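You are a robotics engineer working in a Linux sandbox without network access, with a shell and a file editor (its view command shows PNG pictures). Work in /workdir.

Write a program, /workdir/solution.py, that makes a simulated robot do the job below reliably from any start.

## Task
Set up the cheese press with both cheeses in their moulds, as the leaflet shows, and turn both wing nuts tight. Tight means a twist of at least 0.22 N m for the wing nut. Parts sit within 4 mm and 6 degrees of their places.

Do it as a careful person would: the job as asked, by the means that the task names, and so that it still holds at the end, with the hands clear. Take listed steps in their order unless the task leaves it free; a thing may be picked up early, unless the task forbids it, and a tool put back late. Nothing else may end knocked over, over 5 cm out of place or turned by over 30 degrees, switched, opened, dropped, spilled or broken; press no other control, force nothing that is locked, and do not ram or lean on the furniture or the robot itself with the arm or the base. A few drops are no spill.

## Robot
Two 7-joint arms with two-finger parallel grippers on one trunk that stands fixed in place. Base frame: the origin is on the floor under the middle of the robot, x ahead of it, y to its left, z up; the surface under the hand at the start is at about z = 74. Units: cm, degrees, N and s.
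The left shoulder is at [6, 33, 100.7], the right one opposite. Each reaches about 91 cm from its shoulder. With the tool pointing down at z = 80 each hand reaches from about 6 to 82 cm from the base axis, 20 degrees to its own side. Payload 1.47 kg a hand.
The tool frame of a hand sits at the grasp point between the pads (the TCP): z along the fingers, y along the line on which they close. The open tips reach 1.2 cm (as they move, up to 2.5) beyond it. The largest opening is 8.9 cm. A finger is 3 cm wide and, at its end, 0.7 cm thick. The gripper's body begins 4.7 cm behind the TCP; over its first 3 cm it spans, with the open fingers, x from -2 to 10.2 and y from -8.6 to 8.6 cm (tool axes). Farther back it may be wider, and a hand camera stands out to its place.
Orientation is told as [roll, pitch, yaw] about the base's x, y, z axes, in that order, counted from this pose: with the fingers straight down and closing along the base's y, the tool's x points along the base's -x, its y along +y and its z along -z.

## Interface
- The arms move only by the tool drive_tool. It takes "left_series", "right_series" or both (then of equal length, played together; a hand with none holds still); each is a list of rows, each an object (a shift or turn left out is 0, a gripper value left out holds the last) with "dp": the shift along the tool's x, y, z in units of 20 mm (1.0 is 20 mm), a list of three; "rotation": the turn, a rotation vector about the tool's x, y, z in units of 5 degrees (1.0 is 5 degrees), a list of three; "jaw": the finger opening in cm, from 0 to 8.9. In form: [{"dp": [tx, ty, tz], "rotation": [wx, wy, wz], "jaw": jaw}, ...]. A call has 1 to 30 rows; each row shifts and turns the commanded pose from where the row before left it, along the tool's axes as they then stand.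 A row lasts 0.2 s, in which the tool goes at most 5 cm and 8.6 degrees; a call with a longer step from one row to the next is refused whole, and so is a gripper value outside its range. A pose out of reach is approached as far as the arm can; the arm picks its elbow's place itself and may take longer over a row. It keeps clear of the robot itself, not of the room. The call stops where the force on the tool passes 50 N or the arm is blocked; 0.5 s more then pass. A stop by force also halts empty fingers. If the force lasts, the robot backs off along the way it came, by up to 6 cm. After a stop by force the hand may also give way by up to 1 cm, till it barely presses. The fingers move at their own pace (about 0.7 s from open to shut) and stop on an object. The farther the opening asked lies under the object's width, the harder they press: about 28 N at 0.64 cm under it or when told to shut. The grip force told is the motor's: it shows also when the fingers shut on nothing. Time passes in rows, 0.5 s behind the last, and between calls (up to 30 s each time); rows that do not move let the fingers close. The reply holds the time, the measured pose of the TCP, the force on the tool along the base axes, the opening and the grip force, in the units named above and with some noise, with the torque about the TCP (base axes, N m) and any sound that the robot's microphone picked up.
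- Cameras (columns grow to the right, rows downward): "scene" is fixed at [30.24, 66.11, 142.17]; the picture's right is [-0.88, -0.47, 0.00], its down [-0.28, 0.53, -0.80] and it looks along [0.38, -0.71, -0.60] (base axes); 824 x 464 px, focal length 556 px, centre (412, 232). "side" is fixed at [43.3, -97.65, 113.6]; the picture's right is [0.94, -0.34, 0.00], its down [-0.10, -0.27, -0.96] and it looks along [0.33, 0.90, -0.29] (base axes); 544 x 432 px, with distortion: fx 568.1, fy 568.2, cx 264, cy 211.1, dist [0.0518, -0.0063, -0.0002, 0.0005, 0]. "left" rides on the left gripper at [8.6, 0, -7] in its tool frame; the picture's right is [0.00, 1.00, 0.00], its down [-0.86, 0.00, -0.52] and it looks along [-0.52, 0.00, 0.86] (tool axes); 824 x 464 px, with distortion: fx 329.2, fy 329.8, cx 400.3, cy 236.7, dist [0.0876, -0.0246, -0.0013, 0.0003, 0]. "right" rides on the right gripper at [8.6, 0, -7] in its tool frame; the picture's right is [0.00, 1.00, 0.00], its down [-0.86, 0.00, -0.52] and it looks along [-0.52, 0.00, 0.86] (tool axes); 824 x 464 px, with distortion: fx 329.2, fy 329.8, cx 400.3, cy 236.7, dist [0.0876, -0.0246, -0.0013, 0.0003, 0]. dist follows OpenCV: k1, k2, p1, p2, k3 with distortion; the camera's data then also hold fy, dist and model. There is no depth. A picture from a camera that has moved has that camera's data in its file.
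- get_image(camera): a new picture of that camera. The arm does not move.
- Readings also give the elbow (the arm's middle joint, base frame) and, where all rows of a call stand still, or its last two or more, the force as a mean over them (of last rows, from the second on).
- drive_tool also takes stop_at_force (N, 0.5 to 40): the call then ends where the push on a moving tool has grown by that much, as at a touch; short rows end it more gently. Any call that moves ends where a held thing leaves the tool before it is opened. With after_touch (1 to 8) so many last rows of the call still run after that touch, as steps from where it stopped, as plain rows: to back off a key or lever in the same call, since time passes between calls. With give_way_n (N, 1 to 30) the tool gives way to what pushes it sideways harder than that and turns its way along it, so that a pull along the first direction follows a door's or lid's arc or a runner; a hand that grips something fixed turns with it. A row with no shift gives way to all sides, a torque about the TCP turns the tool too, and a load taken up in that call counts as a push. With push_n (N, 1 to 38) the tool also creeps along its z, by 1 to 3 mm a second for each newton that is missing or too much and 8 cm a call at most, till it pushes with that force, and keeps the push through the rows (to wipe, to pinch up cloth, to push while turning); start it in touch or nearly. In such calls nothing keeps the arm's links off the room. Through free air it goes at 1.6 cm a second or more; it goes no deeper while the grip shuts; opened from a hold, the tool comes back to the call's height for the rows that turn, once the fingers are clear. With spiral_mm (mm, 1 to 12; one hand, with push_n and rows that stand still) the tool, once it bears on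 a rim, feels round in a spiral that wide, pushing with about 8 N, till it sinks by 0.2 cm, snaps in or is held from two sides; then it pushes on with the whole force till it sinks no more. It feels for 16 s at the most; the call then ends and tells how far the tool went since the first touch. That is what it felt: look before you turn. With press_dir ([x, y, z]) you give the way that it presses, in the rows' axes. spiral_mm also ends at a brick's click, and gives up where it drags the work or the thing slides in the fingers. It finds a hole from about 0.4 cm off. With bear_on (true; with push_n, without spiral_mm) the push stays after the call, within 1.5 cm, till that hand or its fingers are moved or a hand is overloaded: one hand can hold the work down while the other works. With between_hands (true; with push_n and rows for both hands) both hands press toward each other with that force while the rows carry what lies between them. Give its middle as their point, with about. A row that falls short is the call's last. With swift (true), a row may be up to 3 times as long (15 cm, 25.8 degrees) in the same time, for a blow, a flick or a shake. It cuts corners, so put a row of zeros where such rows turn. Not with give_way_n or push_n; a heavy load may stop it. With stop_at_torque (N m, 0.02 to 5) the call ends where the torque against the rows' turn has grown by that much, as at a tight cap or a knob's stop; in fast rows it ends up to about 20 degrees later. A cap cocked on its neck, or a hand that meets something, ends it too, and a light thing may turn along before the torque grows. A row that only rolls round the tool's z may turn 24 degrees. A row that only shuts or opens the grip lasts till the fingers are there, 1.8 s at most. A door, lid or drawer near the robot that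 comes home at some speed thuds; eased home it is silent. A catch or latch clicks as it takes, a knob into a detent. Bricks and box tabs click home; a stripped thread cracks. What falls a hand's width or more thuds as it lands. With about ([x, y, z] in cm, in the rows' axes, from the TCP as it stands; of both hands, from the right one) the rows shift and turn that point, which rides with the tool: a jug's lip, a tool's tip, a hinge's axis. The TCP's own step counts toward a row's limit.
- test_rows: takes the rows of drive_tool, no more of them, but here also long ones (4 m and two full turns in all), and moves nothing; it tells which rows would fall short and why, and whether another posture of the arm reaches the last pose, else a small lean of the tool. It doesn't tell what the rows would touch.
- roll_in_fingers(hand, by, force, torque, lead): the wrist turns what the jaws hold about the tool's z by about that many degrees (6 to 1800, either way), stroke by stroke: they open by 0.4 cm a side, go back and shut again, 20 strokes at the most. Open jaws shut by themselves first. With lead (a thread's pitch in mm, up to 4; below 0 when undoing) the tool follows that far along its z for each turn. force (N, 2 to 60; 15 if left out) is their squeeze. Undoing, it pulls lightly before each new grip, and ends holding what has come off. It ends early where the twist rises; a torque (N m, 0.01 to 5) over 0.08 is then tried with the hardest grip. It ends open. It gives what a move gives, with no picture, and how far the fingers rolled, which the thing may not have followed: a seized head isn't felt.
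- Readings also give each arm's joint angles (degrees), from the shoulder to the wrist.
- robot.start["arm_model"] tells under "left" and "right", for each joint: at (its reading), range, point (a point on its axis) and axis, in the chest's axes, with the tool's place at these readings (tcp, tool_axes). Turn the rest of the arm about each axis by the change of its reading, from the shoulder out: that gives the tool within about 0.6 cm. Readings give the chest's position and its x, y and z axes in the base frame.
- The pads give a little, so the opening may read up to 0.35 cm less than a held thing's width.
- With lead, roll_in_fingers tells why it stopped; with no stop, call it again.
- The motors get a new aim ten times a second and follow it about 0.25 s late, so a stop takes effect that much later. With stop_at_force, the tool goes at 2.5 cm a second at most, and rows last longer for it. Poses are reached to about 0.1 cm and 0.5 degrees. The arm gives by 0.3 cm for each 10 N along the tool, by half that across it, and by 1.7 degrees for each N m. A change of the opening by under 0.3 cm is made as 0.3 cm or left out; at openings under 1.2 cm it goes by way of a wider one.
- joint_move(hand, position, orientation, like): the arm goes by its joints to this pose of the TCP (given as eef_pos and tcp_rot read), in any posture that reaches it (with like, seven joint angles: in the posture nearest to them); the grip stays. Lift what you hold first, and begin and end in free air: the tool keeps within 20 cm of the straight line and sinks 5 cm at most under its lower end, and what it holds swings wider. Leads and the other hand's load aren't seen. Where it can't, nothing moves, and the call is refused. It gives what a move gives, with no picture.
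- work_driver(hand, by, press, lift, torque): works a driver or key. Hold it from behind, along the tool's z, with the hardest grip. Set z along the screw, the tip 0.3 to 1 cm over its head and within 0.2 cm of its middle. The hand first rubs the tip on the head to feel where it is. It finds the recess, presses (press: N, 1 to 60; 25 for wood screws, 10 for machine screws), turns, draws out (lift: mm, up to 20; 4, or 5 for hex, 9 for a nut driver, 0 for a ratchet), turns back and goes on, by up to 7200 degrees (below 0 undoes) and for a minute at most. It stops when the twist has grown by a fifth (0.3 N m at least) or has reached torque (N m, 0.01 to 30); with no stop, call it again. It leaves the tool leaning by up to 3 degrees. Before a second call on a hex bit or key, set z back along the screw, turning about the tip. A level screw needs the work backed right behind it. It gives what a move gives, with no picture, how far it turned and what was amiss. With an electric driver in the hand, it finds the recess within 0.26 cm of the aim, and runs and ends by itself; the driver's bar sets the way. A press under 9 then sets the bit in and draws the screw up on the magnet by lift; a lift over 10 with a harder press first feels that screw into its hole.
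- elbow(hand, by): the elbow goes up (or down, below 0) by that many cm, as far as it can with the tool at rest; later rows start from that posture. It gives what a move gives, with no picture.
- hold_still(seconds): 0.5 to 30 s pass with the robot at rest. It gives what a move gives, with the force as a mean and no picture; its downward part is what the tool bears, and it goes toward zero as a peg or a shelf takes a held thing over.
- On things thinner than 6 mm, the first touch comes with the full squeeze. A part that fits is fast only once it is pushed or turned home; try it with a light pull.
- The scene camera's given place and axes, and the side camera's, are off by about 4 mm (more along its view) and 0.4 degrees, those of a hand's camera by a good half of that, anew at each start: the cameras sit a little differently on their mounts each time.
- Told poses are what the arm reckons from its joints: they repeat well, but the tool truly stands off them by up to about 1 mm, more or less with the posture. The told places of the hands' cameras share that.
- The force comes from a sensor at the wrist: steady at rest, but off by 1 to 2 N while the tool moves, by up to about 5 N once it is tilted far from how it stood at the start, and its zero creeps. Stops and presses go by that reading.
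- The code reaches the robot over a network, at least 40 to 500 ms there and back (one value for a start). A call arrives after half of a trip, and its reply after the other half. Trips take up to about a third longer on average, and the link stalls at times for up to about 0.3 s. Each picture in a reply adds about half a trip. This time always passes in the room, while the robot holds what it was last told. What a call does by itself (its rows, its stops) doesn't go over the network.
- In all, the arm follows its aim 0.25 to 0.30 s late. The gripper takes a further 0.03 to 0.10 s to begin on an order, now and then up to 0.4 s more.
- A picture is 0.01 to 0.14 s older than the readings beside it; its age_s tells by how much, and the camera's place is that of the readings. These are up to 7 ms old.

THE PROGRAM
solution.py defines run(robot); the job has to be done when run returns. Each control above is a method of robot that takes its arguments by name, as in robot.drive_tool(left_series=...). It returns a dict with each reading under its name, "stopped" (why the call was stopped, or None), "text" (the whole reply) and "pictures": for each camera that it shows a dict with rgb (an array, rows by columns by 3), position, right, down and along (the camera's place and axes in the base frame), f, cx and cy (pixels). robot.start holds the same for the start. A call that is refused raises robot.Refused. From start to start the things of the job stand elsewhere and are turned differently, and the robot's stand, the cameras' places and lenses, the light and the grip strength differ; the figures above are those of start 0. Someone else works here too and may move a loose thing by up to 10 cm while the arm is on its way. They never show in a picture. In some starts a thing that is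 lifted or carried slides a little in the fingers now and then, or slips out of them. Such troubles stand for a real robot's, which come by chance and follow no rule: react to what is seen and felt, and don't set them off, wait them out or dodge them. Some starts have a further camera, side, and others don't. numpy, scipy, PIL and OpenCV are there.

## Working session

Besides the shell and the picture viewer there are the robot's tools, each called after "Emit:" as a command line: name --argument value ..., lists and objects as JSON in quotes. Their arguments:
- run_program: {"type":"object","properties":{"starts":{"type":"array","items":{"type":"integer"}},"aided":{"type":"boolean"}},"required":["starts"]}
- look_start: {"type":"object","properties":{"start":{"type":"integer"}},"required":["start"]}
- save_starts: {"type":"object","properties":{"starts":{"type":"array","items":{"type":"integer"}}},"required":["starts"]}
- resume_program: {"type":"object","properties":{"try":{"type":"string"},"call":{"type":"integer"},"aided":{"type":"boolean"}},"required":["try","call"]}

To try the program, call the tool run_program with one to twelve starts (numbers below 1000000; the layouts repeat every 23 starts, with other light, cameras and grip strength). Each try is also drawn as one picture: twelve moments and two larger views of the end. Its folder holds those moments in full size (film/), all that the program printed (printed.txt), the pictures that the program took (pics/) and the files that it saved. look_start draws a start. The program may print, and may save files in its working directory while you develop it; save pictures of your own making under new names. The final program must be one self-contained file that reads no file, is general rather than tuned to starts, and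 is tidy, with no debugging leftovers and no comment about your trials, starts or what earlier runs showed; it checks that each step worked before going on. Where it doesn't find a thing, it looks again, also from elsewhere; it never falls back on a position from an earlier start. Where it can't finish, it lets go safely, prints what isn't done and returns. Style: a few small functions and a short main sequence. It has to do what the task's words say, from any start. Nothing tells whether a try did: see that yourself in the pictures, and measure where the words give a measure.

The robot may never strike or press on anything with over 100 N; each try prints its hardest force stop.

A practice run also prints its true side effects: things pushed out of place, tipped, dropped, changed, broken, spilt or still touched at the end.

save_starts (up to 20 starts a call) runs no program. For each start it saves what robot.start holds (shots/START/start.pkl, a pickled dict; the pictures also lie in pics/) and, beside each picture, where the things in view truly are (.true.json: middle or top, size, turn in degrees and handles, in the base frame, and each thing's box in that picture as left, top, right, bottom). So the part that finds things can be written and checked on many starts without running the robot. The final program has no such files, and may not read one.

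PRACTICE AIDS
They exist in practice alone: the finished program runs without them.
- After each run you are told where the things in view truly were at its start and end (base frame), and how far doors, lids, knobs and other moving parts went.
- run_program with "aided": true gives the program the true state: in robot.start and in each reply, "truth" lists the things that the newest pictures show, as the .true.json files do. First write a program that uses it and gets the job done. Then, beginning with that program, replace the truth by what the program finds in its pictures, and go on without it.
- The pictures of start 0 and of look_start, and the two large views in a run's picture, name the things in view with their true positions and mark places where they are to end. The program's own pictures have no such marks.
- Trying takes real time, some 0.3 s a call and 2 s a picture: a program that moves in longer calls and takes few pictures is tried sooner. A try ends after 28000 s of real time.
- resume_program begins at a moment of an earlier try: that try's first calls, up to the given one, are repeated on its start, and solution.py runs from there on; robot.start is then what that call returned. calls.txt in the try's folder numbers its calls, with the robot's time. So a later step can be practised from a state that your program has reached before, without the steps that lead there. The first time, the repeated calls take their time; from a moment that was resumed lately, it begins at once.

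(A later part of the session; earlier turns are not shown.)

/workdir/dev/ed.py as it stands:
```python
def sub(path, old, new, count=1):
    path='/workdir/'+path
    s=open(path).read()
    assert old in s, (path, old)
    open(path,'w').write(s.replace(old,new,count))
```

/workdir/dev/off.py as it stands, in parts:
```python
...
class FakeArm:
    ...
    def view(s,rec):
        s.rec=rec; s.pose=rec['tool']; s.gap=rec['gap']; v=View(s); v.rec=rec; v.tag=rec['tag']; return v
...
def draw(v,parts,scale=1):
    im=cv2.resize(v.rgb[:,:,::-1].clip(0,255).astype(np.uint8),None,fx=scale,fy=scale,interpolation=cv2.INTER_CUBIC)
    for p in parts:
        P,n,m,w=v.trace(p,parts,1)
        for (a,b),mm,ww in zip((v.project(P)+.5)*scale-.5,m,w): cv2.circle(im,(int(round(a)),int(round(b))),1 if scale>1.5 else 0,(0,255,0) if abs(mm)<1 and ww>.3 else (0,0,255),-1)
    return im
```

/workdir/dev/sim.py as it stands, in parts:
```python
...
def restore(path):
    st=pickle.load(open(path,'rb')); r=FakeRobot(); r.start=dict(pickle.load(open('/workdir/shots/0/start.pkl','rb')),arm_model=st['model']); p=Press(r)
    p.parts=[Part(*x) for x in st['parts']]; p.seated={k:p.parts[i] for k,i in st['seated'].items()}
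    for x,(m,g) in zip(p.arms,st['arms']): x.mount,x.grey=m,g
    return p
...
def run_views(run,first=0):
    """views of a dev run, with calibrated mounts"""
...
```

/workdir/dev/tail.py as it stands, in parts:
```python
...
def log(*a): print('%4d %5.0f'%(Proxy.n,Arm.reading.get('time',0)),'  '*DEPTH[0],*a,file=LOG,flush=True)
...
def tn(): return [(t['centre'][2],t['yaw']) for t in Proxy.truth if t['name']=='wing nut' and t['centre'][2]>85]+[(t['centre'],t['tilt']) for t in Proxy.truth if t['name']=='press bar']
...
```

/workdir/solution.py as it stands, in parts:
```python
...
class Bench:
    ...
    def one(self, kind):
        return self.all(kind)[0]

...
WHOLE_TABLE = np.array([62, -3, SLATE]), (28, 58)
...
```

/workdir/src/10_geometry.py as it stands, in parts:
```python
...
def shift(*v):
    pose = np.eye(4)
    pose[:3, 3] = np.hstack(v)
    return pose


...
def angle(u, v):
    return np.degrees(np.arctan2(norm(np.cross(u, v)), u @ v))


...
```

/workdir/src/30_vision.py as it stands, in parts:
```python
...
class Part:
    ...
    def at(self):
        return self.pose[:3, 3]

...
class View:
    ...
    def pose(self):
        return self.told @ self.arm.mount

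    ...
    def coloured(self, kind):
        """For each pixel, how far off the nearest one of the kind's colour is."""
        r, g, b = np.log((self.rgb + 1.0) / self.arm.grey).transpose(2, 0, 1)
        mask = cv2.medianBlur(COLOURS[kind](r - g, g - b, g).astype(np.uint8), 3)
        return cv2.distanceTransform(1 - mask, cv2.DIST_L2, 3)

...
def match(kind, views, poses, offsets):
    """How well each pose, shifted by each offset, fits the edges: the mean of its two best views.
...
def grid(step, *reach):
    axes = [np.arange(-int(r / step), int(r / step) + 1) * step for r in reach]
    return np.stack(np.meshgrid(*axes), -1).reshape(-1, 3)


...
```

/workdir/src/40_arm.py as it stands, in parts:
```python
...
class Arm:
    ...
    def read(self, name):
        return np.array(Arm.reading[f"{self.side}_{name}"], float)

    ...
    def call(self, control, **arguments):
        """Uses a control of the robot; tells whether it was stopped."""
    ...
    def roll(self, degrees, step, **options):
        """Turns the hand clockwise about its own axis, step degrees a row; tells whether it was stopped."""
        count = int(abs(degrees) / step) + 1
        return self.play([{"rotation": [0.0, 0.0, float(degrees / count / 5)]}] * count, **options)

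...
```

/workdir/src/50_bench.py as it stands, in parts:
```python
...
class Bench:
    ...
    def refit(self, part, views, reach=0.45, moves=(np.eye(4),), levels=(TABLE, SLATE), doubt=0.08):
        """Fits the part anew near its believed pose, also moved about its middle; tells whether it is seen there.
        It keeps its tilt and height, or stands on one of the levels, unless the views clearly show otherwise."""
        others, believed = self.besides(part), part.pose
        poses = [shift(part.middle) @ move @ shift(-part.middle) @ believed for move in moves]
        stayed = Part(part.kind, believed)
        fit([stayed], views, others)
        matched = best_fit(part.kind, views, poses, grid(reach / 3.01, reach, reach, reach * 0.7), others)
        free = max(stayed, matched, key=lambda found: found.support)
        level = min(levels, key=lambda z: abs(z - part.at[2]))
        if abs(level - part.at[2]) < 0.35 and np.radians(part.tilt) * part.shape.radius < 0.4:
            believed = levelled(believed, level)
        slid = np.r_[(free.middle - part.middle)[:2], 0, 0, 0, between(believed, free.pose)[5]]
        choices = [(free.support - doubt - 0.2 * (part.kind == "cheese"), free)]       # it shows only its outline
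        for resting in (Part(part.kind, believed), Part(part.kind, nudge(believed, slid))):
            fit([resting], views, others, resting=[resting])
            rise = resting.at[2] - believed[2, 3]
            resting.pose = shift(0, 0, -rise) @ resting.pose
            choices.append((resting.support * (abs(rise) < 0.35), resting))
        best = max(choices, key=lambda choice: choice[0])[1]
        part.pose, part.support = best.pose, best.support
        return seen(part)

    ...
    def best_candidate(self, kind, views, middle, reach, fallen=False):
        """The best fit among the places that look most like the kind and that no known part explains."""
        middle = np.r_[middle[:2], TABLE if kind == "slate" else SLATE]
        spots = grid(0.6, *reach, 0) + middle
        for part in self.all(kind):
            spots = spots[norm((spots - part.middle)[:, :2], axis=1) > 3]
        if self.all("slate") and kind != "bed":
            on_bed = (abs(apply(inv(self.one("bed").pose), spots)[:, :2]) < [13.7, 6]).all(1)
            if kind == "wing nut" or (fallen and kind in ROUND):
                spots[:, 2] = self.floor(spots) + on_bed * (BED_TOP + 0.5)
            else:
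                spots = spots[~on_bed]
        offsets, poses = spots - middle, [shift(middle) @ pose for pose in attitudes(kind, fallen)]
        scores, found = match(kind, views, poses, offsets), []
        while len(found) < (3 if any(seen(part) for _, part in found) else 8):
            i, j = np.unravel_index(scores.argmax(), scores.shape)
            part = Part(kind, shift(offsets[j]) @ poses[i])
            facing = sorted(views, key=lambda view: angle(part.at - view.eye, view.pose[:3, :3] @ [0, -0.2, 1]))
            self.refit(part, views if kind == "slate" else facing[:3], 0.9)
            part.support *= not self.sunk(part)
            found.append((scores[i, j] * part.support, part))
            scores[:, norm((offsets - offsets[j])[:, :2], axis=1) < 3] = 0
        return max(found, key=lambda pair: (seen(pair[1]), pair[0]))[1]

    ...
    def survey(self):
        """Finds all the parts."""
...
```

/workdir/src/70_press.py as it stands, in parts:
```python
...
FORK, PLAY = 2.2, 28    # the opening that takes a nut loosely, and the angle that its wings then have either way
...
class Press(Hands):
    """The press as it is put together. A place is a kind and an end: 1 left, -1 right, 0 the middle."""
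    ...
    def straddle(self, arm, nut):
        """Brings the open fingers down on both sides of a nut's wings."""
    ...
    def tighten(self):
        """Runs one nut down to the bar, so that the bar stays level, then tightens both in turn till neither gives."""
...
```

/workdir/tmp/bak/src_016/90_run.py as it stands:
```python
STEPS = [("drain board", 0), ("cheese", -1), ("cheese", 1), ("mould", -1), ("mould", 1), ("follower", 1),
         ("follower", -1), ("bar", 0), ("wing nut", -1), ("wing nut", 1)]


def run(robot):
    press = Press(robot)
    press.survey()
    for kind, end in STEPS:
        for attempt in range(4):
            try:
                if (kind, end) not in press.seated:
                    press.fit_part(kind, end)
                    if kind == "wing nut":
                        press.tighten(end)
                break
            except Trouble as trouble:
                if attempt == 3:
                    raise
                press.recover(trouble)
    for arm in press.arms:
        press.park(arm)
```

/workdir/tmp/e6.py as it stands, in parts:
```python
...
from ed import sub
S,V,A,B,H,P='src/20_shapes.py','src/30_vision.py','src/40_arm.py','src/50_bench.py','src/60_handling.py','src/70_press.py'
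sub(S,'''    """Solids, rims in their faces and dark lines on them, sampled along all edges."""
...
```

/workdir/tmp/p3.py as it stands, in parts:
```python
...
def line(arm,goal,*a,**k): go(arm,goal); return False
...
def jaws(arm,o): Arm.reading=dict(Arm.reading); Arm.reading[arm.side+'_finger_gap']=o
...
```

```bash
cd /workdir; cat src/70_press.py src/90_run.py
```

```text
# ---------------------------------------------------------------- the press

RING = BED_TOP + BOARD_TOP
# For each kind's place: its height over the slate, how deep the part goes into it, and how far it is from the middle
PLACES = {"drain board": (BED_TOP, 0.5, 0), "cheese": (RING, 0.6, RING_X), "mould": (RING, 3.6, RING_X),
          "follower": (RING + 3.6, 2.0, RING_X), "bar": (RING + 8.4, ROD_TOP - RING - 8.4, 0),
          "wing nut": (ROD_TOP - 0.65, 0.65, ROD_X)}
GUIDES = {"drain board": ["bed"], "cheese": ["drain board"], "mould": ["drain board", "cheese"], "follower": ["mould"],
          "bar": ["bed"], "wing nut": ["bar", "bed"]}        # the parts that show where a place is
BAR_TOP = SLATE + PLACES["bar"][0] + 1.6
PITCH = 0.125           # of the rods' thread
TIGHT = 0.45            # the twist given to a nut, well over the 0.22 N m asked for
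FORK, PLAY = 2.2, 28    # the opening that takes a nut loosely, and the angle that its wings then have either way


def place_path(kind, tool):
    """The poses in which a held part is compared with its place, is about to enter it and is in it."""
    depth, aside = PLACES[kind][1], tool[:3, 1] * np.sign(-tool[0, 1]) if kind == "bar" else np.cross(tool[:3, 1], Z)
    return [shift(3.7 * unit(aside) + (depth + 2) * Z) @ tool, shift(0, 0, depth + 0.6) @ tool, tool]


class Press(Hands):
    """The press as it is put together. A place is a kind and an end: 1 left, -1 right, 0 the middle."""

    def __init__(self, robot):
        super().__init__(robot)
        self.seated = {}        # the part in each place
        self.snug = set()       # the nuts that bear on the bar

    def loose(self, kind):
        return [part for part in self.all(kind) if part not in self.seated.values()]

    def guides(self, kind, end):
        return [self.seated[name, end] if name in ROUND else self.one(name) for name in GUIDES[kind]]

    def seat(self, kind, end):
        """Where a part is to go."""
        height, _, out = PLACES[kind]
        middles = [guide.at + guide.pose[:3, 0] * np.sign(guide.pose[1, 0]) * end * out * (guide.kind not in ROUND)
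                   for guide in self.guides(kind, end)]
        return shift(*np.mean(middles, 0)[:2], SLATE + height) @ turn(Z, heading(self.one("bed").pose[:3, 0]))

    def refit_built_in(self, part, view):
        """Refits a part of the press, which stands level at its known height; gives its support."""
        believed = part.pose
        if not self.refit(part, [view], levels=[SLATE + PLACES.get(part.kind, [0])[0]], doubt=1):
            part.pose = believed
        return part.support

    # ---- planning

    def best_entry(self, arm, part, goal, lean):
        """The cost of putting the part at the goal with that lean, and the best azimuth."""
        kind = part.kind
        azimuths = ANY_SIDE if kind == "wing nut" else GRIPS[kind].azimuths
        start = turn(Z, -30) if kind == "wing nut" else np.eye(4)      # a nut is turned on from there

        def awkwardness(azimuth):
            hold = inv(grasp(kind, azimuth, lean))
            return self.awkwardness(arm, place_path(kind, goal @ inv(hold)), GRIPS[kind].width + 0.3, part, hold)

        return cheapest(azimuths, lambda azimuth: arm.strain(goal @ start @ grasp(kind, azimuth, lean)), awkwardness)

    def plan(self, parts, goal, arms):
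        """Which arm takes which of the parts to the goal, with what lean and from which azimuths; or None."""
        def guess(option):
            arm, part, lean = option
            return ((lean - GRIPS[part.kind].lean) / 12) ** 2 + norm(part.at - arm.pivots[0]) / 10

        def ends(option):
            arm, part, lean = option
            taking, azimuths[option, 0] = self.best_grasp(arm, part, lean)
            putting, azimuths[option, 1] = self.best_entry(arm, part, goal, lean) if taking < np.inf else (0, None)
            return taking + putting

        azimuths = {}
        _, best = cheapest(product(arms, [part for part in parts if not lying(part)], LEANS), guess, ends)
        return best and (*best, azimuths[best, 0], azimuths[best, 1])

    # ---- putting parts in

    def compare(self, arm, end):
        """Finds in one picture how the held part sits in the fingers, and where its place is."""
        part, view = arm.load, View(arm)
        slides = [shift(0, 0, -sag) @ turn(arm.pose[:3, 1], degrees) for sag in (0, 1.2) for degrees in range(-20, 21, 4)]
        if not self.refit(part, [view], 0.9, slides, [part.at[2]]):
            raise Trouble(f"the {part.kind} is not seen in the fingers")
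        arm.hold = inv(arm.pose) @ part.pose
        guides = self.guides(part.kind, end)
        for guide in guides:
            self.refit_built_in(guide, view)
        if not seen(guides[0]):
            raise Trouble("the press is not seen where it was", self.one("bed"))

    def lower(self, arm, home):
        """Lowers the held part till it bears, feeling round for the way in if need be; tells whether it is home."""
        slack = min(0.5, PLACES[arm.load.kind][1] * 0.6)
        if arm.feel(shift(0, 0, -0.5) @ home) > 0.5 + slack:
            arm.play([STILL] * 3, push_n=8, spiral_mm=4, press_dir=(-arm.pose[2, :3]).tolist())
        return arm.pose[2, 3] < home[2, 3] + slack

    def insert(self, arm, end, azimuth):
        """Brings the held part to its place and into it."""
        kind = arm.load.kind

        def path():
            turned = turn(Z, azimuth - heading(np.cross(Z, inv(arm.hold)[:3, 1])))
            goal = self.seat(kind, end) @ (turned if end else turn(Z, 180 * (turned[0, 0] < 0)))
            return place_path(kind, goal @ inv(arm.hold))

        self.travel(arm, path()[0])
        for _ in range(2):
            self.compare(arm, end)
            look, entry, home = path()
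            arm.line(shift(0, 0, look[2, 3] - entry[2, 3]) @ entry, 1)
            arm.glide(entry)
            if self.lower(arm, home):
                return
            arm.line(shift(0, 0, look[2, 3] - arm.pose[2, 3]) @ arm.pose, 1)
            arm.line(look, 1)
        raise Trouble(f"the {kind} does not go into its place", self.one("bed"))

    def check_seated(self, arm, part, end):
        """Looks whether a part that was let go sits in its place."""
        view = View(arm)
        support = self.refit_built_in(part, view)
        self.refit_built_in(self.guides(part.kind, end)[0], view)
        if support < 0.35 or norm(part.at - self.seat(part.kind, end)[:3, 3]) > 0.33:
            raise Trouble(f"the {part.kind} does not sit in its place", part)

    def start_thread(self, arm):
        """Presses the held nut on its rod, gives it the first part of a turn and tries it with a light pull."""
        nut = arm.load
        arm.play([STILL] * 4, push_n=5)
        arm.line(shift(nut.at) @ turn(Z, -60) @ shift(-nut.at) @ arm.pose, stop_at_torque=0.15)
        started = arm.pose
        if arm.feel(shift(0, 0, 1) @ started, 6) < 0.4:
            raise Trouble("the wing nut has not taken the thread")
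        arm.line(started, 0.3)

    def fit_part(self, kind, end):
        """Takes a part of the kind and puts it in its place at that end."""
        goal, own = self.seat(kind, end), self.arms[end < 0]
        arms, parts = self.arms, self.loose(kind)
        if kind == "wing nut":
            arms, parts = [own], [max(parts, key=lambda nut: nut.at[1] * end)]
        for _ in range(10):
            plan = self.plan(parts, goal, arms)
            if plan:
                break
            self.bring_to_hand(parts[0], own)
        else:
            raise Trouble(f"there is no way to take the {kind} to its place")
        arm, part, lean, taking, putting = plan
        self.take(arm, part, partial(grasping, azimuth=taking, lean=lean))
        self.insert(arm, end, putting)
        if kind == "wing nut":
            self.start_thread(arm)
        self.release(arm, 0.7)
        part.pose = levelled(part.pose, goal[2, 3])
        if kind != "wing nut":
            self.check_seated(arm, part, end)
        self.seated[kind, end] = part

    # ---- turning the nuts

    def straddle(self, arm, nut):
        """Brings the open fingers down on both sides of a nut's wings."""
        def tool():
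            bearing, wings = arm.bearing(nut.at), np.r_[nut.at[:2], BAR_TOP + 1.7]
            twist = (heading(nut.pose[:3, 0]) - bearing + 60) % 180 - 60
            for lean in range(0, 16, 3):
                pose = put(pointing(bearing, lean), wings) @ turn(Z, -twist) @ shift(0, 0, -1.5)
                if arm.posture(shift(0, 0, 3) @ pose) is not None:
                    return pose
            raise Trouble("the wing nut is out of reach")

        self.rise(arm)
        arm.jaws(5.8)
        self.travel(arm, shift(0, 0, 3) @ tool())
        believed, turns = nut.pose, [turn(Z, degrees) for degrees in range(-40, 41, 8)]
        if not self.refit(nut, [View(arm)], 0.6, turns, [nut.at[2]], doubt=1):
            nut.pose = believed
            raise Trouble("the wing nut is not seen on its rod", self.one("bed"))
        arm.line(shift(0, 0, 3) @ tool())
        arm.glide(tool())

    def stroke(self, arm, nut):
        """Turns a nut on by up to half a turn, with the fingers as a loose fork; tells whether it has come tight.
        On the bar a nut turns by jerks, so it counts as tight only if it holds the twist with the hand at rest."""
        def torque():
            return arm.read("ft_torque")[2] - zero

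        zero, start, high = arm.read("ft_torque")[2], arm.twist(arm.pose), nut.at[2] > BAR_TOP + 0.2
        arm.jaws(FORK)
        if nut not in self.snug and arm.roll(start + 115, 22 if high else 4, stop_at_torque=0.12) and not high:
            self.snug.add(nut)
        while torque() < TIGHT and arm.twist(arm.pose) > -110:
            stopped = arm.roll(min(arm.twist(arm.pose) + 115, 44), 1.5, stop_at_torque=max(TIGHT - torque(), 0.15))
            for _ in range(3):
                if stopped and torque() < TIGHT:
                    arm.roll(0.8, 1)
        tight = torque() >= TIGHT
        turned = (heading(nut.pose[:3, 0]) - heading(arm.pose[:3, 0]) - PLAY + 15) % 180 - 15
        turned += 180 * (start - arm.twist(arm.pose) - turned > 120)
        nut.pose = put(turn(Z, -turned) @ nut.pose, nut.at - PITCH * turned / 360 * Z)
        arm.jaws(5.8)
        return tight

    def turn_down(self, end, height):
        """Turns a nut till it is down at the height or tight; tells whether it is tight, and how far it went."""
        arm, nut = self.arms[end < 0], self.seated["wing nut", end]
        self.straddle(arm, nut)
        start, tight = nut.at[2], self.stroke(arm, nut)
        while not tight and nut.at[2] > height:
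            arm.roll(-180 - PLAY, 23)
            tight = self.stroke(arm, nut)
        arm.line(shift(0, 0, 3) @ arm.pose, 1)
        if tight and nut.at[2] > BAR_TOP + 0.35:
            raise Trouble("the wing nut binds above the bar")
        return tight, start - nut.at[2]

    def tighten(self):
        """Runs one nut down to the bar, so that the bar stays level, then tightens both in turn till neither gives."""
        self.turn_down(1, BAR_TOP + 0.1)
        for count, end in enumerate((-1, 1) * 4):
            tight, way = self.turn_down(end, BAR_TOP - 0.55)
            if not tight:
                raise Trouble("a wing nut turns on without coming tight")
            if count > 1 and way < PITCH / 30:
                return
        raise Trouble("the wing nuts do not stay tight")

    # ---- when a step has failed

    def recover(self, part):
        """Gets back to empty hands and known places, after the part, if any, was lost from sight."""
        for arm in self.arms:
            if arm.load:
                self.set_down(arm, arm)
        bed = self.one("bed")
        if part is bed:
            before = bed.pose
            self.search(bed)
            bed.pose = bed.pose @ turn(Z, 180 * (bed.pose[:3, 0] @ before[:3, 0] < 0))
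            for built_in in self.seated.values():
                built_in.pose = bed.pose @ inv(before) @ built_in.pose
        elif part:
            for end in BOTH:        # what was lost over its place has most likely dropped into it
                if (part.kind, end) not in self.seated and norm((part.at - self.seat(part.kind, end)[:3, 3])[:2]) < 0.6:
                    part.pose = put(part.pose, np.r_[part.at[:2], SLATE + PLACES[part.kind][0]])
            self.search(part)


# ---------------------------------------------------------------- the job

ORDER = [("drain board", 0), ("cheese", -1), ("cheese", 1), ("mould", -1), ("mould", 1), ("follower", 1),
         ("follower", -1), ("bar", 0), ("wing nut", -1), ("wing nut", 1)]


def persist(step, recover, attempts=20):
    """Does a step, putting things right after each failure; gives the last trouble if it can't be done."""
    trouble = None
    for _ in range(attempts):
        try:
            if trouble and recover:
                recover(trouble.lost)
            return step()
        except Trouble as failure:
            trouble = failure
    return trouble


def clear_hand(press, arm):
    if arm.load:
        press.set_down(arm, arm)
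    press.park(arm)


def run(robot):
    press = Press(robot)
    steps = [("finding the parts", press.survey, None)]
    for kind, end in ORDER:
        steps.append((f"the {['', 'left ', 'right '][end]}{kind}", partial(press.fit_part, kind, end), press.recover))
    steps.append(("tightening the wing nuts", press.tighten, press.recover))
    for index, (_, step, recover) in enumerate(steps):
        if trouble := persist(step, recover):
            print(f"Stopped because {trouble}. Not done: {', '.join(name for name, *_ in steps[index:])}.")
            break
    for arm in press.arms:
        if trouble := persist(partial(clear_hand, press, arm), None, 3):
            print(f"The {arm.side} hand is not clear because {trouble}.")
```

```bash
cd /workdir; cat dev/tail.py dev/mk.py dev/sim.py dev/lg.sh dev/tq.py dev/ed.py; cat tmp/p3.py tmp/sv4.py
```

```text
# ================================================================ development tail
import pickle, time, base64, traceback
np.set_printoptions(suppress=True, linewidth=200, precision=2)
NAMES={'press bed':'bed','drain board':'drain board','cheese mould':'mould','small round cheese':'cheese','follower':'follower','press bar':'bar','wing nut':'wing nut','cheese press parts board':'slate'}
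MID={'bed':7.55,'drain board':1.9,'mould':2.8,'cheese':1.8,'follower':2.4,'bar':.8,'wing nut':1.2,'slate':.45}
LOG=open('log.txt','w'); DEPTH=[0]; VIEWS=[]
def log(*a): print('%4d %5.0f'%(Proxy.n,Arm.reading.get('time',0)),'  '*DEPTH[0],*a,file=LOG,flush=True)
def err(part):
    T=[t for t in Proxy.truth if NAMES.get(t['name'])==part.kind]
    if not T: return ''
    c=apply(part.pose,Z*MID[part.kind]); t=min(T,key=lambda t:norm(c-t['centre']))
    dy=(heading(part.pose[:3,0])-t['yaw']+90)%180-90 if part.kind not in ROUND else 0
    return 'err %s yaw %.1f tilt %.0f'%(c-t['centre'],dy,t['tilt'])
def show(p): return '%s %s y%.1f t%.1f s%.2f %s'%(p.kind,p.at,heading(p.pose[:3,0]),p.tilt,p.support,err(p))
class Proxy:
    n=0; truth=[]
    def __init__(s,r): s.r=r; s.Refused=r.Refused; s.start=r.start
    def __getattr__(s,name):
        def f(**k):
            Proxy.n+=1
            try: o=getattr(s.r,name)(**k)
            except s.r.Refused as e: log('REFUSED',name,k if name=='joint_move' else '',e); raise
            Proxy.truth=o.get('truth',Proxy.truth)
            for l in o.get('text','').split('\n'):
                if 'heard' in l: log(l); print(Proxy.n,l)
            if name!='get_image' and (o['stopped'] or VERBOSE or 'spiral_mm' in k):
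                h=k.get('hand') or ('left' if 'left_series' in k else 'right')
                log('.',name[:5],h[0],{a:b for a,b in k.items() if a.startswith(('stop','push','spir','give'))},o[h+'_eef_pos'],'gap',o[h+'_finger_gap'],o[h+'_grasp_force'],'F',o[h+'_contact_force'],'T',o[h+'_ft_torque'],(o['stopped'] or '')[:75],o['text'][:200].split('\n')[0] if 'spiral_mm' in k else '')
            return o
        return f
def wrap(cls,name,after=None,before=None):
    inner=getattr(cls,name)
    def f(s,*a,**k):
        if before: before(s,*a,**k); DEPTH[0]+=1
        try: r=inner(s,*a,**k)
        except Trouble as e:
            if not getattr(e,'told',0): log('TROUBLE in',name,e); print(Proxy.n,'trouble',name,e); e.told=1
            raise
        finally:
            if before: DEPTH[0]-=1
        if after: after(s,r,*a,**k)
        return r
    setattr(cls,name,f)
def overlay(v,parts,name):
    im=cv2.resize(v.rgb[:,:,::-1].copy(),None,fx=1.5,fy=1.5,interpolation=cv2.INTER_CUBIC)
    for p in parts:
        if p.kind in('slate','leaflet'): continue
        P,n,m,w=v.trace(p,parts,1)
        for (a,b),mm,ww in zip((v.project(P)+.5)*1.5-.5,m,w): cv2.circle(im,(int(round(a)),int(round(b))),1,(0,255,0) if abs(mm)<1 and ww>.3 else (0,0,255),-1)
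    cv2.imwrite(name,im,[cv2.IMWRITE_JPEG_QUALITY,80])
INCAND=[0]
def after_refit(s,r,part,views,*a,**k):
    if INCAND[0]: return
    log('refit',show(part))
    if len(views)==1: overlay(views[0],s.parts,'v%04d.jpg'%views[0].n)
def after_view(s,r,arm): s.n=Proxy.n; VIEWS.append(dict(n=s.n,side=arm.side,tool=s.tool,gap=arm.gap,truth=Proxy.truth))
wrap(View,'__init__',after_view)
wrap(Bench,'refit',after_refit)
def cand_before(s,*a,**k): INCAND[0]=1
def cand_after(s,r,*a,**k): INCAND[0]=0; log('candidate',show(r))
wrap(Bench,'best_candidate',cand_after,cand_before)
wrap(Bench,'search',None,lambda s,p:(log('search',p.kind),print(Proxy.n,'search',p.kind)))
wrap(Press,'plan',lambda s,r,*a,**k:log('plan',r and (r[0].side,r[1].at,r[2:])))
wrap(Arm,'feel',lambda s,r,*a,**k:log('feel left %.2f'%r,s.load and show(s.load)))
def checkpoint(s,*a,**k):
    log('==',*a)
    state=dict(parts=s.parts,seated=s.seated,arms=[(x.mount,x.grey) for x in s.arms],model=s.arms[0].robot.start['arm_model'],n=Proxy.n)
    state['parts']=[(p.kind,p.pose,p.support) for p in s.parts]; state['seated']={k:s.parts.index(p) for k,p in s.seated.items()}
    pickle.dump(state,open('ck%04d.pkl'%Proxy.n,'wb'))
wrap(Press,'fit_part',None,checkpoint); wrap(Press,'tighten',None,checkpoint)
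_fit=Press.fit_part
Press.fit_part=lambda s,k,e:None if (k,e) in s.seated else _fit(s,k,e)
def tn(): return [(t['centre'][2],t['yaw']) for t in Proxy.truth if t['name']=='wing nut' and t['centre'][2]>85]+[(t['centre'],t['tilt']) for t in Proxy.truth if t['name']=='press bar']
wrap(Press,'stroke',lambda s,r,arm,nut:log('stroke',arm.side[0],'z %.2f yaw %.0f'%(nut.at[2]+1.2,heading(nut.pose[:3,0])),r,tn()))
wrap(Press,'turn_down',lambda s,r,*a:log('turned',r),lambda s,*a:log('turn_down',*a))
wrap(Bench,'examine',lambda s,r,part,v:r or (log('examine failed'),overlay(v,s.parts,'v%04d.jpg'%v.n)))
wrap(Arm,'roll',lambda s,r,d,*a,**k:(r or 0<d<45) and log('roll %.0f'%d,'tw %.0f'%s.twist(s.pose),'T',s.read('ft_torque'),'F',s.read('contact_force'),s.gap,r))
for name in [n for n in ('take','insert','release','check_seated','inspect','shove','set_down','start_thread','recover','look_again') if hasattr(Press,n)]:
    wrap(Press,name,None,(lambda n:lambda s,*a,**k:log(n))(name))
final_run=run
def run(robot):
    t0=time.time(); robot=Proxy(robot)
    if RESUME:
        state=pickle.loads(base64.b64decode(RESUME)); robot.start=dict(robot.start,arm_model=state['model']); Proxy.n=state['n']
        def survey(s):
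            s.parts=[Part(*p) for p in state['parts']]; s.seated={k:s.parts[i] for k,i in state['seated'].items()}
            for x,(m,g) in zip(s.arms,state['arms']): x.mount,x.grey=m,g
        Bench.survey=survey
    try: (EXPERIMENT if 'EXPERIMENT' in globals() else final_run)(robot)
    except Exception: print(traceback.format_exc()[-500:]); log(traceback.format_exc())
    pickle.dump(VIEWS,open('views.pkl','wb'))
    print('calls',Proxy.n,'sim',Arm.reading['time'],'real %.0f'%(time.time()-t0))
"""mk.py [final] [-v] [ck=path] [x=experiment.py]"""
import sys,glob,base64
a=sys.argv[1:]
s=''.join(open(f).read() for f in sorted(glob.glob('/workdir/src/*.py')))
if 'final' not in a:
    ck=[x[3:] for x in a if x.startswith('ck=')]
    s+='\nVERBOSE=%r\nRESUME=%r\n'%('-v' in a,base64.b64encode(open(ck[0],'rb').read()) if ck else None)
    s+=open('/workdir/dev/tail.py').read()
    for x in a:
        if x.startswith('x='): s+=open(x[2:]).read()
compile(s,'solution.py','exec')
open('/workdir/solution.py','w').write(s)
exec(open('/workdir/dev/off.py').read())
import re
class FakeRobot: pass
def layouts():
    out={};N={'cheese mould':'mould','cheese press parts b':'slate','drain board':'drain board','follower':'follower','press bar':'bar','press bed':'bed','small round cheese':'cheese','wing nut':'wing nut'}
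    for l in open('/workdir/tmp/lay.txt'):
        if not l.startswith(' '): k=int(l.split()[0]); out[k]=[]; continue
        m=re.match(r'\s+(.*?) \[(.*?)\] \[(.*?)\] (\S+) (\S+)',l)
        if not m or m[1] not in N: continue
        out[k].append((N[m[1]],np.array(eval(m[2])),float(m[4]),float(m[5])))
    out[15].append(('slate',np.array([65.5,-9.5,74.4]),-90,0)); out[19].append(('slate',np.array([64.4,5.3,74.4]),-91,0))
    return out
LAY=layouts()
def world(k):
    r=FakeRobot(); r.start=pickle.load(open(f'/workdir/shots/{k}/start.pkl','rb')); p=Press(r)
    for kind,c,yaw,tilt in LAY[k]:
        if kind in('slate','bed'): yaw%=180
        if kind=='wing nut': pose=shift(c)@turn(Z,yaw)@turn(X,tilt)@shift(0,0,-1.2)
        elif kind=='slate': pose=shift(c[0],c[1],74)@turn(Z,yaw)
        else: pose=shift(c[0],c[1],74.9)@turn(Z,yaw)
        p.parts.append(Part(kind,pose,1))
    p.parts.append(Part('leaflet',p.one('slate').pose))
    return p
def restore(path):
    st=pickle.load(open(path,'rb')); r=FakeRobot(); r.start=dict(pickle.load(open('/workdir/shots/0/start.pkl','rb')),arm_model=st['model']); p=Press(r)
    p.parts=[Part(*x) for x in st['parts']]; p.seated={k:p.parts[i] for k,i in st['seated'].items()}
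    for x,(m,g) in zip(p.arms,st['arms']): x.mount,x.grey=m,g
    return p
def rooms(p,points,without=()):
    out={'table':points[:,2].min()-TABLE}
    for part in p.parts:
        if part not in without:
            local=apply(inv(part.pose),points); r=min(s.distance(local) for s in part.shape.solids)
            if r<1.5: out[part.kind+'%.0f'%part.at[1]]=round(r,2)
    return out
import json
def run_views(run,first=0):
    """views of a dev run, with calibrated mounts"""
    d=f'/workdir/runs/{run}/'; ck=sorted(glob.glob(d+'ck*.pkl')); st=pickle.load(open(ck[0],'rb'))
    arms={s:FakeArm(s) for s in('left','right')}
    for s,(m,g) in zip(arms,st['arms']): arms[s].mount,arms[s].grey=m,g
    recs=pickle.load(open(d+'views.pkl','rb'))
    files=sorted(f for f in glob.glob(d+'pics/*.png') if not os.path.basename(f).startswith('000_'))[-len(recs):]
    for r,f in zip(recs,files):
        if r['n']<first: continue
        j=json.load(open(f[:-3]+'json')); pic=dict(j,rgb=cv2.imread(f)[:,:,::-1].copy())
        v=arms[r['side']].view(dict(r,pic=pic,tag='')); v.n=r['n']; yield v
import os
def true_parts(v):
    out=[]
    for t in v.rec['truth']:
        kind=NAMES.get(t['name'])
        if kind and kind!='slate' and t['tilt']==0: out.append(Part(kind,shift(np.array(t['centre'])-Z*MID[kind]-Z*0.05*(kind=='bed')*-1)@turn(Z,t['yaw'])))
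    return out
#!/bin/bash
# lg.sh run from to
awk -v a=${2:-0} -v b=${3:-99999} '$1>=a && $1<=b' /workdir/runs/$1/log.txt | grep -v " \. joint" | grep -v "take$\|insert$\|release$\|check_seated$" | grep -v "the force on the tool changed" | sed -e 's/  */ /g' | cut -c1-170
import sys,re
for run in sys.argv[1:]:
    print('==',run); row=[]
    for l in open(f'/workdir/runs/{run}/log.txt'):
        m=re.search(r'roll (\d+) tw (-?\d+) T \[(.*?)\].*\] (\S+) (True|False)',l)
        if m: row.append(('S%s:'%m[2] if m[5]=='True' else '')+'%d'%round(100*float(m[3].split()[2])))
        if ' stroke ' in l and (row or 'True' in l):
            if len(row)>40: row=row[:12]+['..%d..'%(len(row)-22)]+row[-10:]
            print(' '.join(row)); row=[]; print('  ',re.sub(' +',' ',l.strip())[:130])
        if 'turned' in l: print('  ',re.sub(r' +|np\.\w*64|np\.',' ',l.strip())[:60])
def sub(path, old, new, count=1):
    path='/workdir/'+path
    s=open(path).read()
    assert old in s, (path, old)
    open(path,'w').write(s.replace(old,new,count))
exec(open('/workdir/dev/sim.py').read())
STEPS = [("drain board", 0), ("cheese", -1), ("cheese", 1), ("mould", -1), ("mould", 1), ("follower", 1),("follower", -1), ("bar", 0),("wing nut",-1),("wing nut",1)]
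# a make-believe robot: poses are simply reached
def go(arm,pose):
    Arm.reading=dict(Arm.reading); Arm.reading[arm.side+'_eef_pos']=pose[:3,3]; Arm.reading[arm.side+'_tcp_rot']=Rotation.from_matrix(pose[:3,:3]@FINGERS_DOWN).as_euler('xyz',degrees=True)
    if arm.load: arm.load.pose=arm.pose@arm.hold
def line(arm,goal,*a,**k): go(arm,goal); return False
Arm.line=line; Arm.swing=line
def jaws(arm,o): Arm.reading=dict(Arm.reading); Arm.reading[arm.side+'_finger_gap']=o
Arm.jaws=jaws
row=[]
def take(s,arm,part,tf):
    t=tf(part); go(arm,t); jaws(arm,width_of(part)); arm.load,arm.hold=part,inv(t)@part.pose; row.append('%s:%s'%(arm.side[0],'pinch%.0f'%heading([-arm.hold[2,2],arm.hold[0,2]]) if lying(part) else '%d/%d'%(angle(t[:3,2],-Z)+.5,arm.twist(t))))
Hands.take=take; Hands.look_closely=lambda *a:True
Arm.feel=lambda arm,goal,f=3:go(arm,shift(0,0,.2)@goal)
def insert(s,arm,end,az): arm.load.pose=s.seat(arm.load.kind,end); arm.load=None; row.append('|')
Press.insert=insert; Press.start_thread=Press.check_seated=lambda *a:None
_r=Hands.release; Hands.release=lambda s,arm,by:arm.load and (row.append('@%d,%d,tw%d'%(*arm.load.at[:2],arm.twist(arm.pose))),_r(s,arm,by))
_s=Hands.shove; Hands.shove=lambda s,p:(row.append('shove'),_s(s,p))
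for k in map(int,sys.argv[1:]):
    p=world(k); row.clear(); t=time.time()
    if k==0:
        Bench.view_over=lambda s,arm,pt,az,lean=30,distance=40:[arm.hover(aim(pt,az,lean,distance)) is not None]
        print([p.overview(a) for a in (0,-6,6)],[p.views_around(np.array([x,y,75.])) for x,y in ((40,0),(40,30),(60,0),(80,30),(33,-20))])
    try:
        for kind,end in STEPS: p.fit_part(kind,end)
    except Trouble as e: row.append('FAIL '+str(e))
    print(k,'%.0fs'%(time.time()-t),' '.join(row).replace(' | ','|'),flush=True)
# offline survey on the pictures of dev runs
exec(open('/workdir/dev/sim.py').read())
from itertools import islice
for run in sys.argv[1:]:
    t=time.time(); V=list(islice(run_views(run),14)); S=V[:8]
    tr={(t['name'],tuple(t['centre'])):t for v in V for t in v.rec['truth']}; tr=list(tr.values())
    b=Bench.__new__(Bench); b.arms=[V[0].arm,V[7].arm]; it=iter([[v] for v in V[8:]])
    b.overview=lambda a:list(S); b.view_over=lambda *a:next(it,[])
    for a in b.arms: a.bearing=lambda p:0; a.mount=np.eye(4)
    b.search=lambda p:print('SEARCH',p.kind,p.support)
    b.survey(); E=[(p.kind,p.support,err(p,tr)) for p in b.parts[:-1]]; E=[e for e in E if e[2] is not None]
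    w=max(E,key=lambda e:norm(e[2][:2])); z=max(E,key=lambda e:abs(e[2][2])); s=min((e for e in E if e[0]!='bed'),key=lambda e:e[1])
    bar=b.one('bar'); f=b.best_candidate('bar',S,*WHOLE_TABLE)
    print(run[4:],'xy %s %.2f, z %s %.2f, least %s %.2f'%(w[0],norm(w[2][:2]),z[0],z[2][2],*s[:2]),'bar %.2f yaw %.1f false bar %.2f (%.0f off)'%(bar.support,err(bar,tr)[3],f.support,norm(f.at-bar.at)),flush=True)
```

```bash
cd /workdir; ls runs/021_start2 | head -80 | tr '\n' ' '; echo; grep -n "==" runs/021_start2/log.txt; grep -c REFUSED runs/021_start2/log.txt; tail -3 runs/021_start2/calls.txt; cat runs/021_start2/printed.txt | tail -30; python3 dev/tq.py 021_start2 | tail -20
```

```text
calls.txt ck0027.pkl ck0048.pkl ck0070.pkl ck0115.pkl ck0138.pkl ck0160.pkl ck0182.pkl ck0203.pkl ck0223.pkl ck0272.pkl ck0336.pkl ck0358.pkl film film.png log.txt pics printed.txt solution.py v0033.jpg v0042.jpg v0048.jpg v0055.jpg v0064.jpg v0070.jpg v0076.jpg v0082.jpg v0100.jpg v0109.jpg v0115.jpg v0122.jpg v0131.jpg v0138.jpg v0144.jpg v0153.jpg v0160.jpg v0167.jpg v0176.jpg v0182.jpg v0188.jpg v0197.jpg v0203.jpg v0209.jpg v0217.jpg v0223.jpg v0229.jpg v0235.jpg v0254.jpg v0262.jpg v0278.jpg v0284.jpg v0303.jpg v0310.jpg v0329.jpg v0341.jpg v0349.jpg v0363.jpg v0416.jpg v0487.jpg v0533.jpg views.pkl 
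15:  27    59  == drain board 0
28:  48   126  == cheese -1
41:  70   177  == cheese 1
63: 115   279  == mould -1
77: 138   330  == mould 1
91: 160   379  == follower 1
104: 182   422  == follower -1
117: 203   464  == bar 0
130: 223   503  == wing nut -1
156: 272   613  == wing nut 1
187: 336   744  == wing nut 1
201: 358   788  ==
0
539 1164.5 s drive_tool
540 1165.9 s drive_tool
541 1168.4 s joint_move
329 trouble take the wing nut is not where it was
329 search wing nut
calls 541 sim 1168.4 real 1587
== 021_start2
   410 903 turned ( False_,  (0.6538140981430303))
S35:1 S6:-2 4 8 13 S0:-2 2 6 10 S-6:60
   480 1061 stroke r z 89.82 yaw 38 True [(89.9, -107.0), (89.7, 41.0), ([68.2, -3.9, 87.8], 0)]
   481 1063 turned ( True_,  (0.7306838626845717))
S62:-1 19 S-21:12 13 18 20 S-32:12 16 17 18 S-41:13 16 18 19 S-50:8 12 17 20 S-54:44 0 3 6 S-63:-1 -1 3 6 S-70:-1 5 8 12 S-76:-2 7 10 15 S-82:53
   526 1138 stroke l z 89.84 yaw -76 True [(89.8, 106.0), (89.8, 41.0), ([68.3, -3.9, 87.8], 0)]
   527 1140 turned ( True_,  (0.05153754299968227))
S-8:62
   538 1163 stroke r z 89.82 yaw 35 True [(89.8, 106.0), (89.8, 41.0), ([68.3, -3.9, 87.8], 0)]
   539 1164 turned ( True_,  (0.0019647105109044105))
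```

```bash
cd /workdir; cat > tmp/e7.py <<'EOF'
exec(open('/workdir/dev/ed.py').read())
sub('src/50_bench.py','self.refit(part, views if kind == "slate" else facing[:3], 0.9)','self.refit(part, views if kind == "slate" else facing[:3], 0.9, doubt=0.2)')
EOF
python3 tmp/e7.py; python3 dev/mk.py; cat dev/off.py; (OMP_NUM_THREADS=1 python3 tmp/sv4.py 021_start2 021_start3 021_start4 021_start5 021_start6 > tmp/o1.txt 2>&1 & OMP_NUM_THREADS=1 python3 tmp/sv4.py 021_start15 021_start16 021_start17 021_start18 021_start19 > tmp/o2.txt 2>&1; wait); cat tmp/o1.txt tmp/o2.txt
```

```text
import sys,time,pickle; sys.path[:0]=['/workdir/dev']
from data import *
import glob
for f in sorted(glob.glob('/workdir/src/[1-8]*.py')): exec(compile(open(f).read(),f,'exec'))
np.set_printoptions(suppress=True,linewidth=200,precision=2)
class FakeArm:
    def __init__(s,side): s.side=side; s.mount=np.eye(4); s.robot=s
    def get_image(s,camera): return {'pictures':{camera:s.rec['pic']}}
    def view(s,rec):
        s.rec=rec; s.pose=rec['tool']; s.gap=rec['gap']; v=View(s); v.rec=rec; v.tag=rec['tag']; return v
def load(k):
    L=pickle.load(open(logs()[k],'rb')); arms={s:FakeArm(s) for s in('left','right')}
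    V=[arms[l['side']].view(l) for l in L]
    for a in arms.values(): a.grey=np.median([v.grey() for v in V if v.arm is a and v.tag=='survey'],0)
    return arms,V
MID={'bed':7.55,'drain board':1.9,'mould':2.8,'cheese':1.8,'follower':2.4,'bar':.8,'wing nut':1.2,'slate':.45}
def err(part,truth):
    T=[t for t in truth if NAMES.get(t['name'])==part.kind]
    if not T: return None
    c=apply(part.pose,Z*MID[part.kind]); t=min(T,key=lambda t:norm(c-t['centre']))
    dy=(heading(part.pose[:3,0])-t['yaw']+90)%180-90 if part.kind not in('cheese','mould','follower') else 0
    return np.r_[c-t['centre'],dy,part.tilt-t['tilt']]
def draw(v,parts,scale=1):
    im=cv2.resize(v.rgb[:,:,::-1].clip(0,255).astype(np.uint8),None,fx=scale,fy=scale,interpolation=cv2.INTER_CUBIC)
    for p in parts:
        P,n,m,w=v.trace(p,parts,1)
        for (a,b),mm,ww in zip((v.project(P)+.5)*scale-.5,m,w): cv2.circle(im,(int(round(a)),int(round(b))),1 if scale>1.5 else 0,(0,255,0) if abs(mm)<1 and ww>.3 else (0,0,255),-1)
    return im
start2 xy wing nut 0.23, z slate 0.05, least wing nut 0.68 bar 0.91 yaw -0.1 false bar 0.67 (25 off)
start3 xy wing nut 0.17, z mould 0.31, least wing nut 0.66 bar 0.89 yaw -0.6 false bar 0.50 (2 off)
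start4 xy follower 0.27, z slate 0.05, least mould 0.63 bar 0.72 yaw 0.1 false bar 0.59 (42 off)
start5 xy cheese 0.06, z wing nut 0.07, least drain board 0.74 bar 0.90 yaw -0.2 false bar 0.53 (2 off)
start6 xy mould 0.32, z mould 0.55, least wing nut 0.62 bar 0.79 yaw -0.7 false bar 0.78 (39 off)
start15 xy bar 0.09, z wing nut 0.05, least wing nut 0.77 bar 0.90 yaw 0.2 false bar 0.47 (7 off)
start16 xy bar 0.13, z drain board 0.10, least wing nut 0.68 bar 0.85 yaw -0.5 false bar 0.47 (19 off)
start17 xy drain board 0.10, z mould 0.11, least wing nut 0.70 bar 0.86 yaw 0.1 false bar 0.64 (32 off)
start18 xy wing nut 0.19, z bar 0.46, least wing nut 0.58 bar 0.95 yaw -0.4 false bar 0.62 (2 off)
start19 xy cheese 0.17, z slate 0.05, least wing nut 0.70 bar 0.87 yaw 0.4 false bar 0.52 (4 off)
```

```bash
cd /workdir; cat > tmp/fb.py <<'EOF'
exec(open('/workdir/dev/sim.py').read())
from itertools import islice
for run in sys.argv[1:]:
    S=list(islice(run_views(run),8)); p=restore(sorted(glob.glob(f'/workdir/runs/{run}/ck*.pkl'))[0])
    bar=p.one('bar'); f=p.best_candidate('bar',S,*WHOLE_TABLE)
    p.parts.remove(bar); t=p.best_candidate('bar',S,*WHOLE_TABLE)
    out=[]
    for c in (t,f):
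        facing=sorted(S,key=lambda view: angle(c.at - view.eye, view.pose[:3, :3] @ [0, -0.2, 1]))
        sc=match('bar',S,[c.pose],grid(.3,.3,.3,0)).max()
        print(run,c.at,'sup %.2f score %.0f'%(c.support,sc))
        for v in facing[:2]:
            im=draw(v,[c],1); m=(v.coloured('bar')==0); im[m]=(im[m]*0.7+np.array([70,0,70])).astype(np.uint8); out.append(im)
    cv2.imwrite(f'/workdir/tmp/fb_{run}.png',np.vstack([np.hstack(out[:2]),np.hstack(out[2:])]))
EOF
(OMP_NUM_THREADS=1 python3 tmp/fb.py 021_start6 021_start17 021_start16 & OMP_NUM_THREADS=1 python3 tmp/fb.py 021_start2 021_start4 021_start18; wait)
```

```text
021_start6 [ 69.47 -26.79  74.9 ] sup 0.81 score 182
021_start6 [ 67.83 -26.54  74.9 ] sup 0.47 score 99
021_start17 [ 66.49 -33.51  74.9 ] sup 0.92 score 142
021_start17 [79.43 -6.63 74.9 ] sup 0.61 score 78
021_start16 [ 71.59 -37.92  74.9 ] sup 0.88 score 132
021_start16 [ 71.59 -37.92  74.9 ] sup 0.88 score 132
021_start2 [ 75.68 -35.08  74.9 ] sup 0.91 score 132
021_start2 [ 83.33 -11.62  74.9 ] sup 0.43 score 86
021_start4 [ 59.05 -49.24  74.9 ] sup 0.69 score 144
021_start4 [ 79.46 -15.89  73.94] sup 0.75 score 84
021_start18 [ 59.   -28.73  75.35] sup 0.95 score 188
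021_start18 [ 57.17 -28.76  74.9 ] sup 0.62 score 118
```

View /workdir/tmp/fb_021_start4.png

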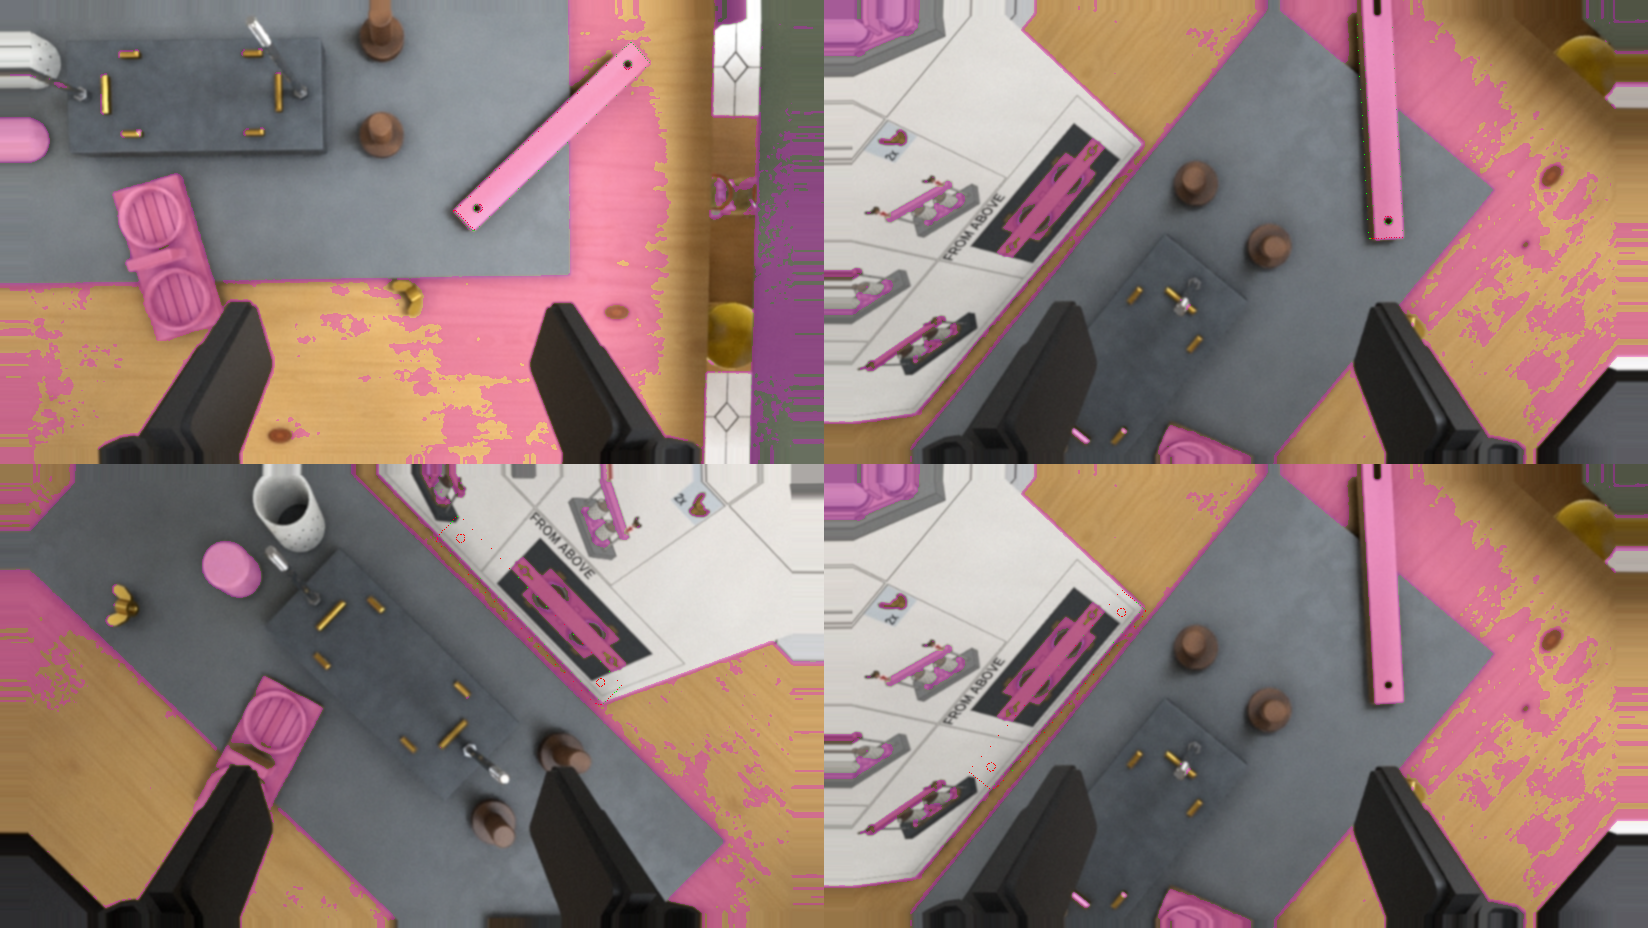

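```bash
cd /workdir; cat > tmp/e7.py <<'EOF'
exec(open('/workdir/dev/ed.py').read())
sub('src/50_bench.py','if abs(level - part.at[2]) < 0.35 and','if abs(level - part.at[2]) < 0.6 and')
EOF
python3 tmp/e7.py; cat > tmp/x_back.py <<'EOF'

def EXPERIMENT(robot):
    press=Press(robot); press.survey(); press.tighten()
    for end in (1,-1):
        arm,nut=press.arms[end<0],press.seated['wing nut',end]
        press.straddle(arm,nut)
        arm.call('hold_still',seconds=3)
        zero=arm.read('ft_torque')[2]; arm.jaws(FORK); arm.roll(-18,3); row=[]
        for i in range(40):
            arm.roll(-0.9,1); row.append('%d'%round(100*(arm.read('ft_torque')[2]-zero)))
        print('back',end,' '.join(row)); log('back',end,' '.join(row),tn())
        arm.jaws(5.8); arm.line(shift(0,0,3)@arm.pose,1)
EOF
python3 dev/mk.py ck=runs/021_start2/ck0358.pkl x=tmp/x_back.py; sed -n 356,360p runs/021_start2/calls.txt
```

```text
356 785.6 s drive_tool
357 786.7 s drive_tool
358 788.5 s drive_tool
359 789.8 s drive_tool
360 791.2 s drive_tool
```

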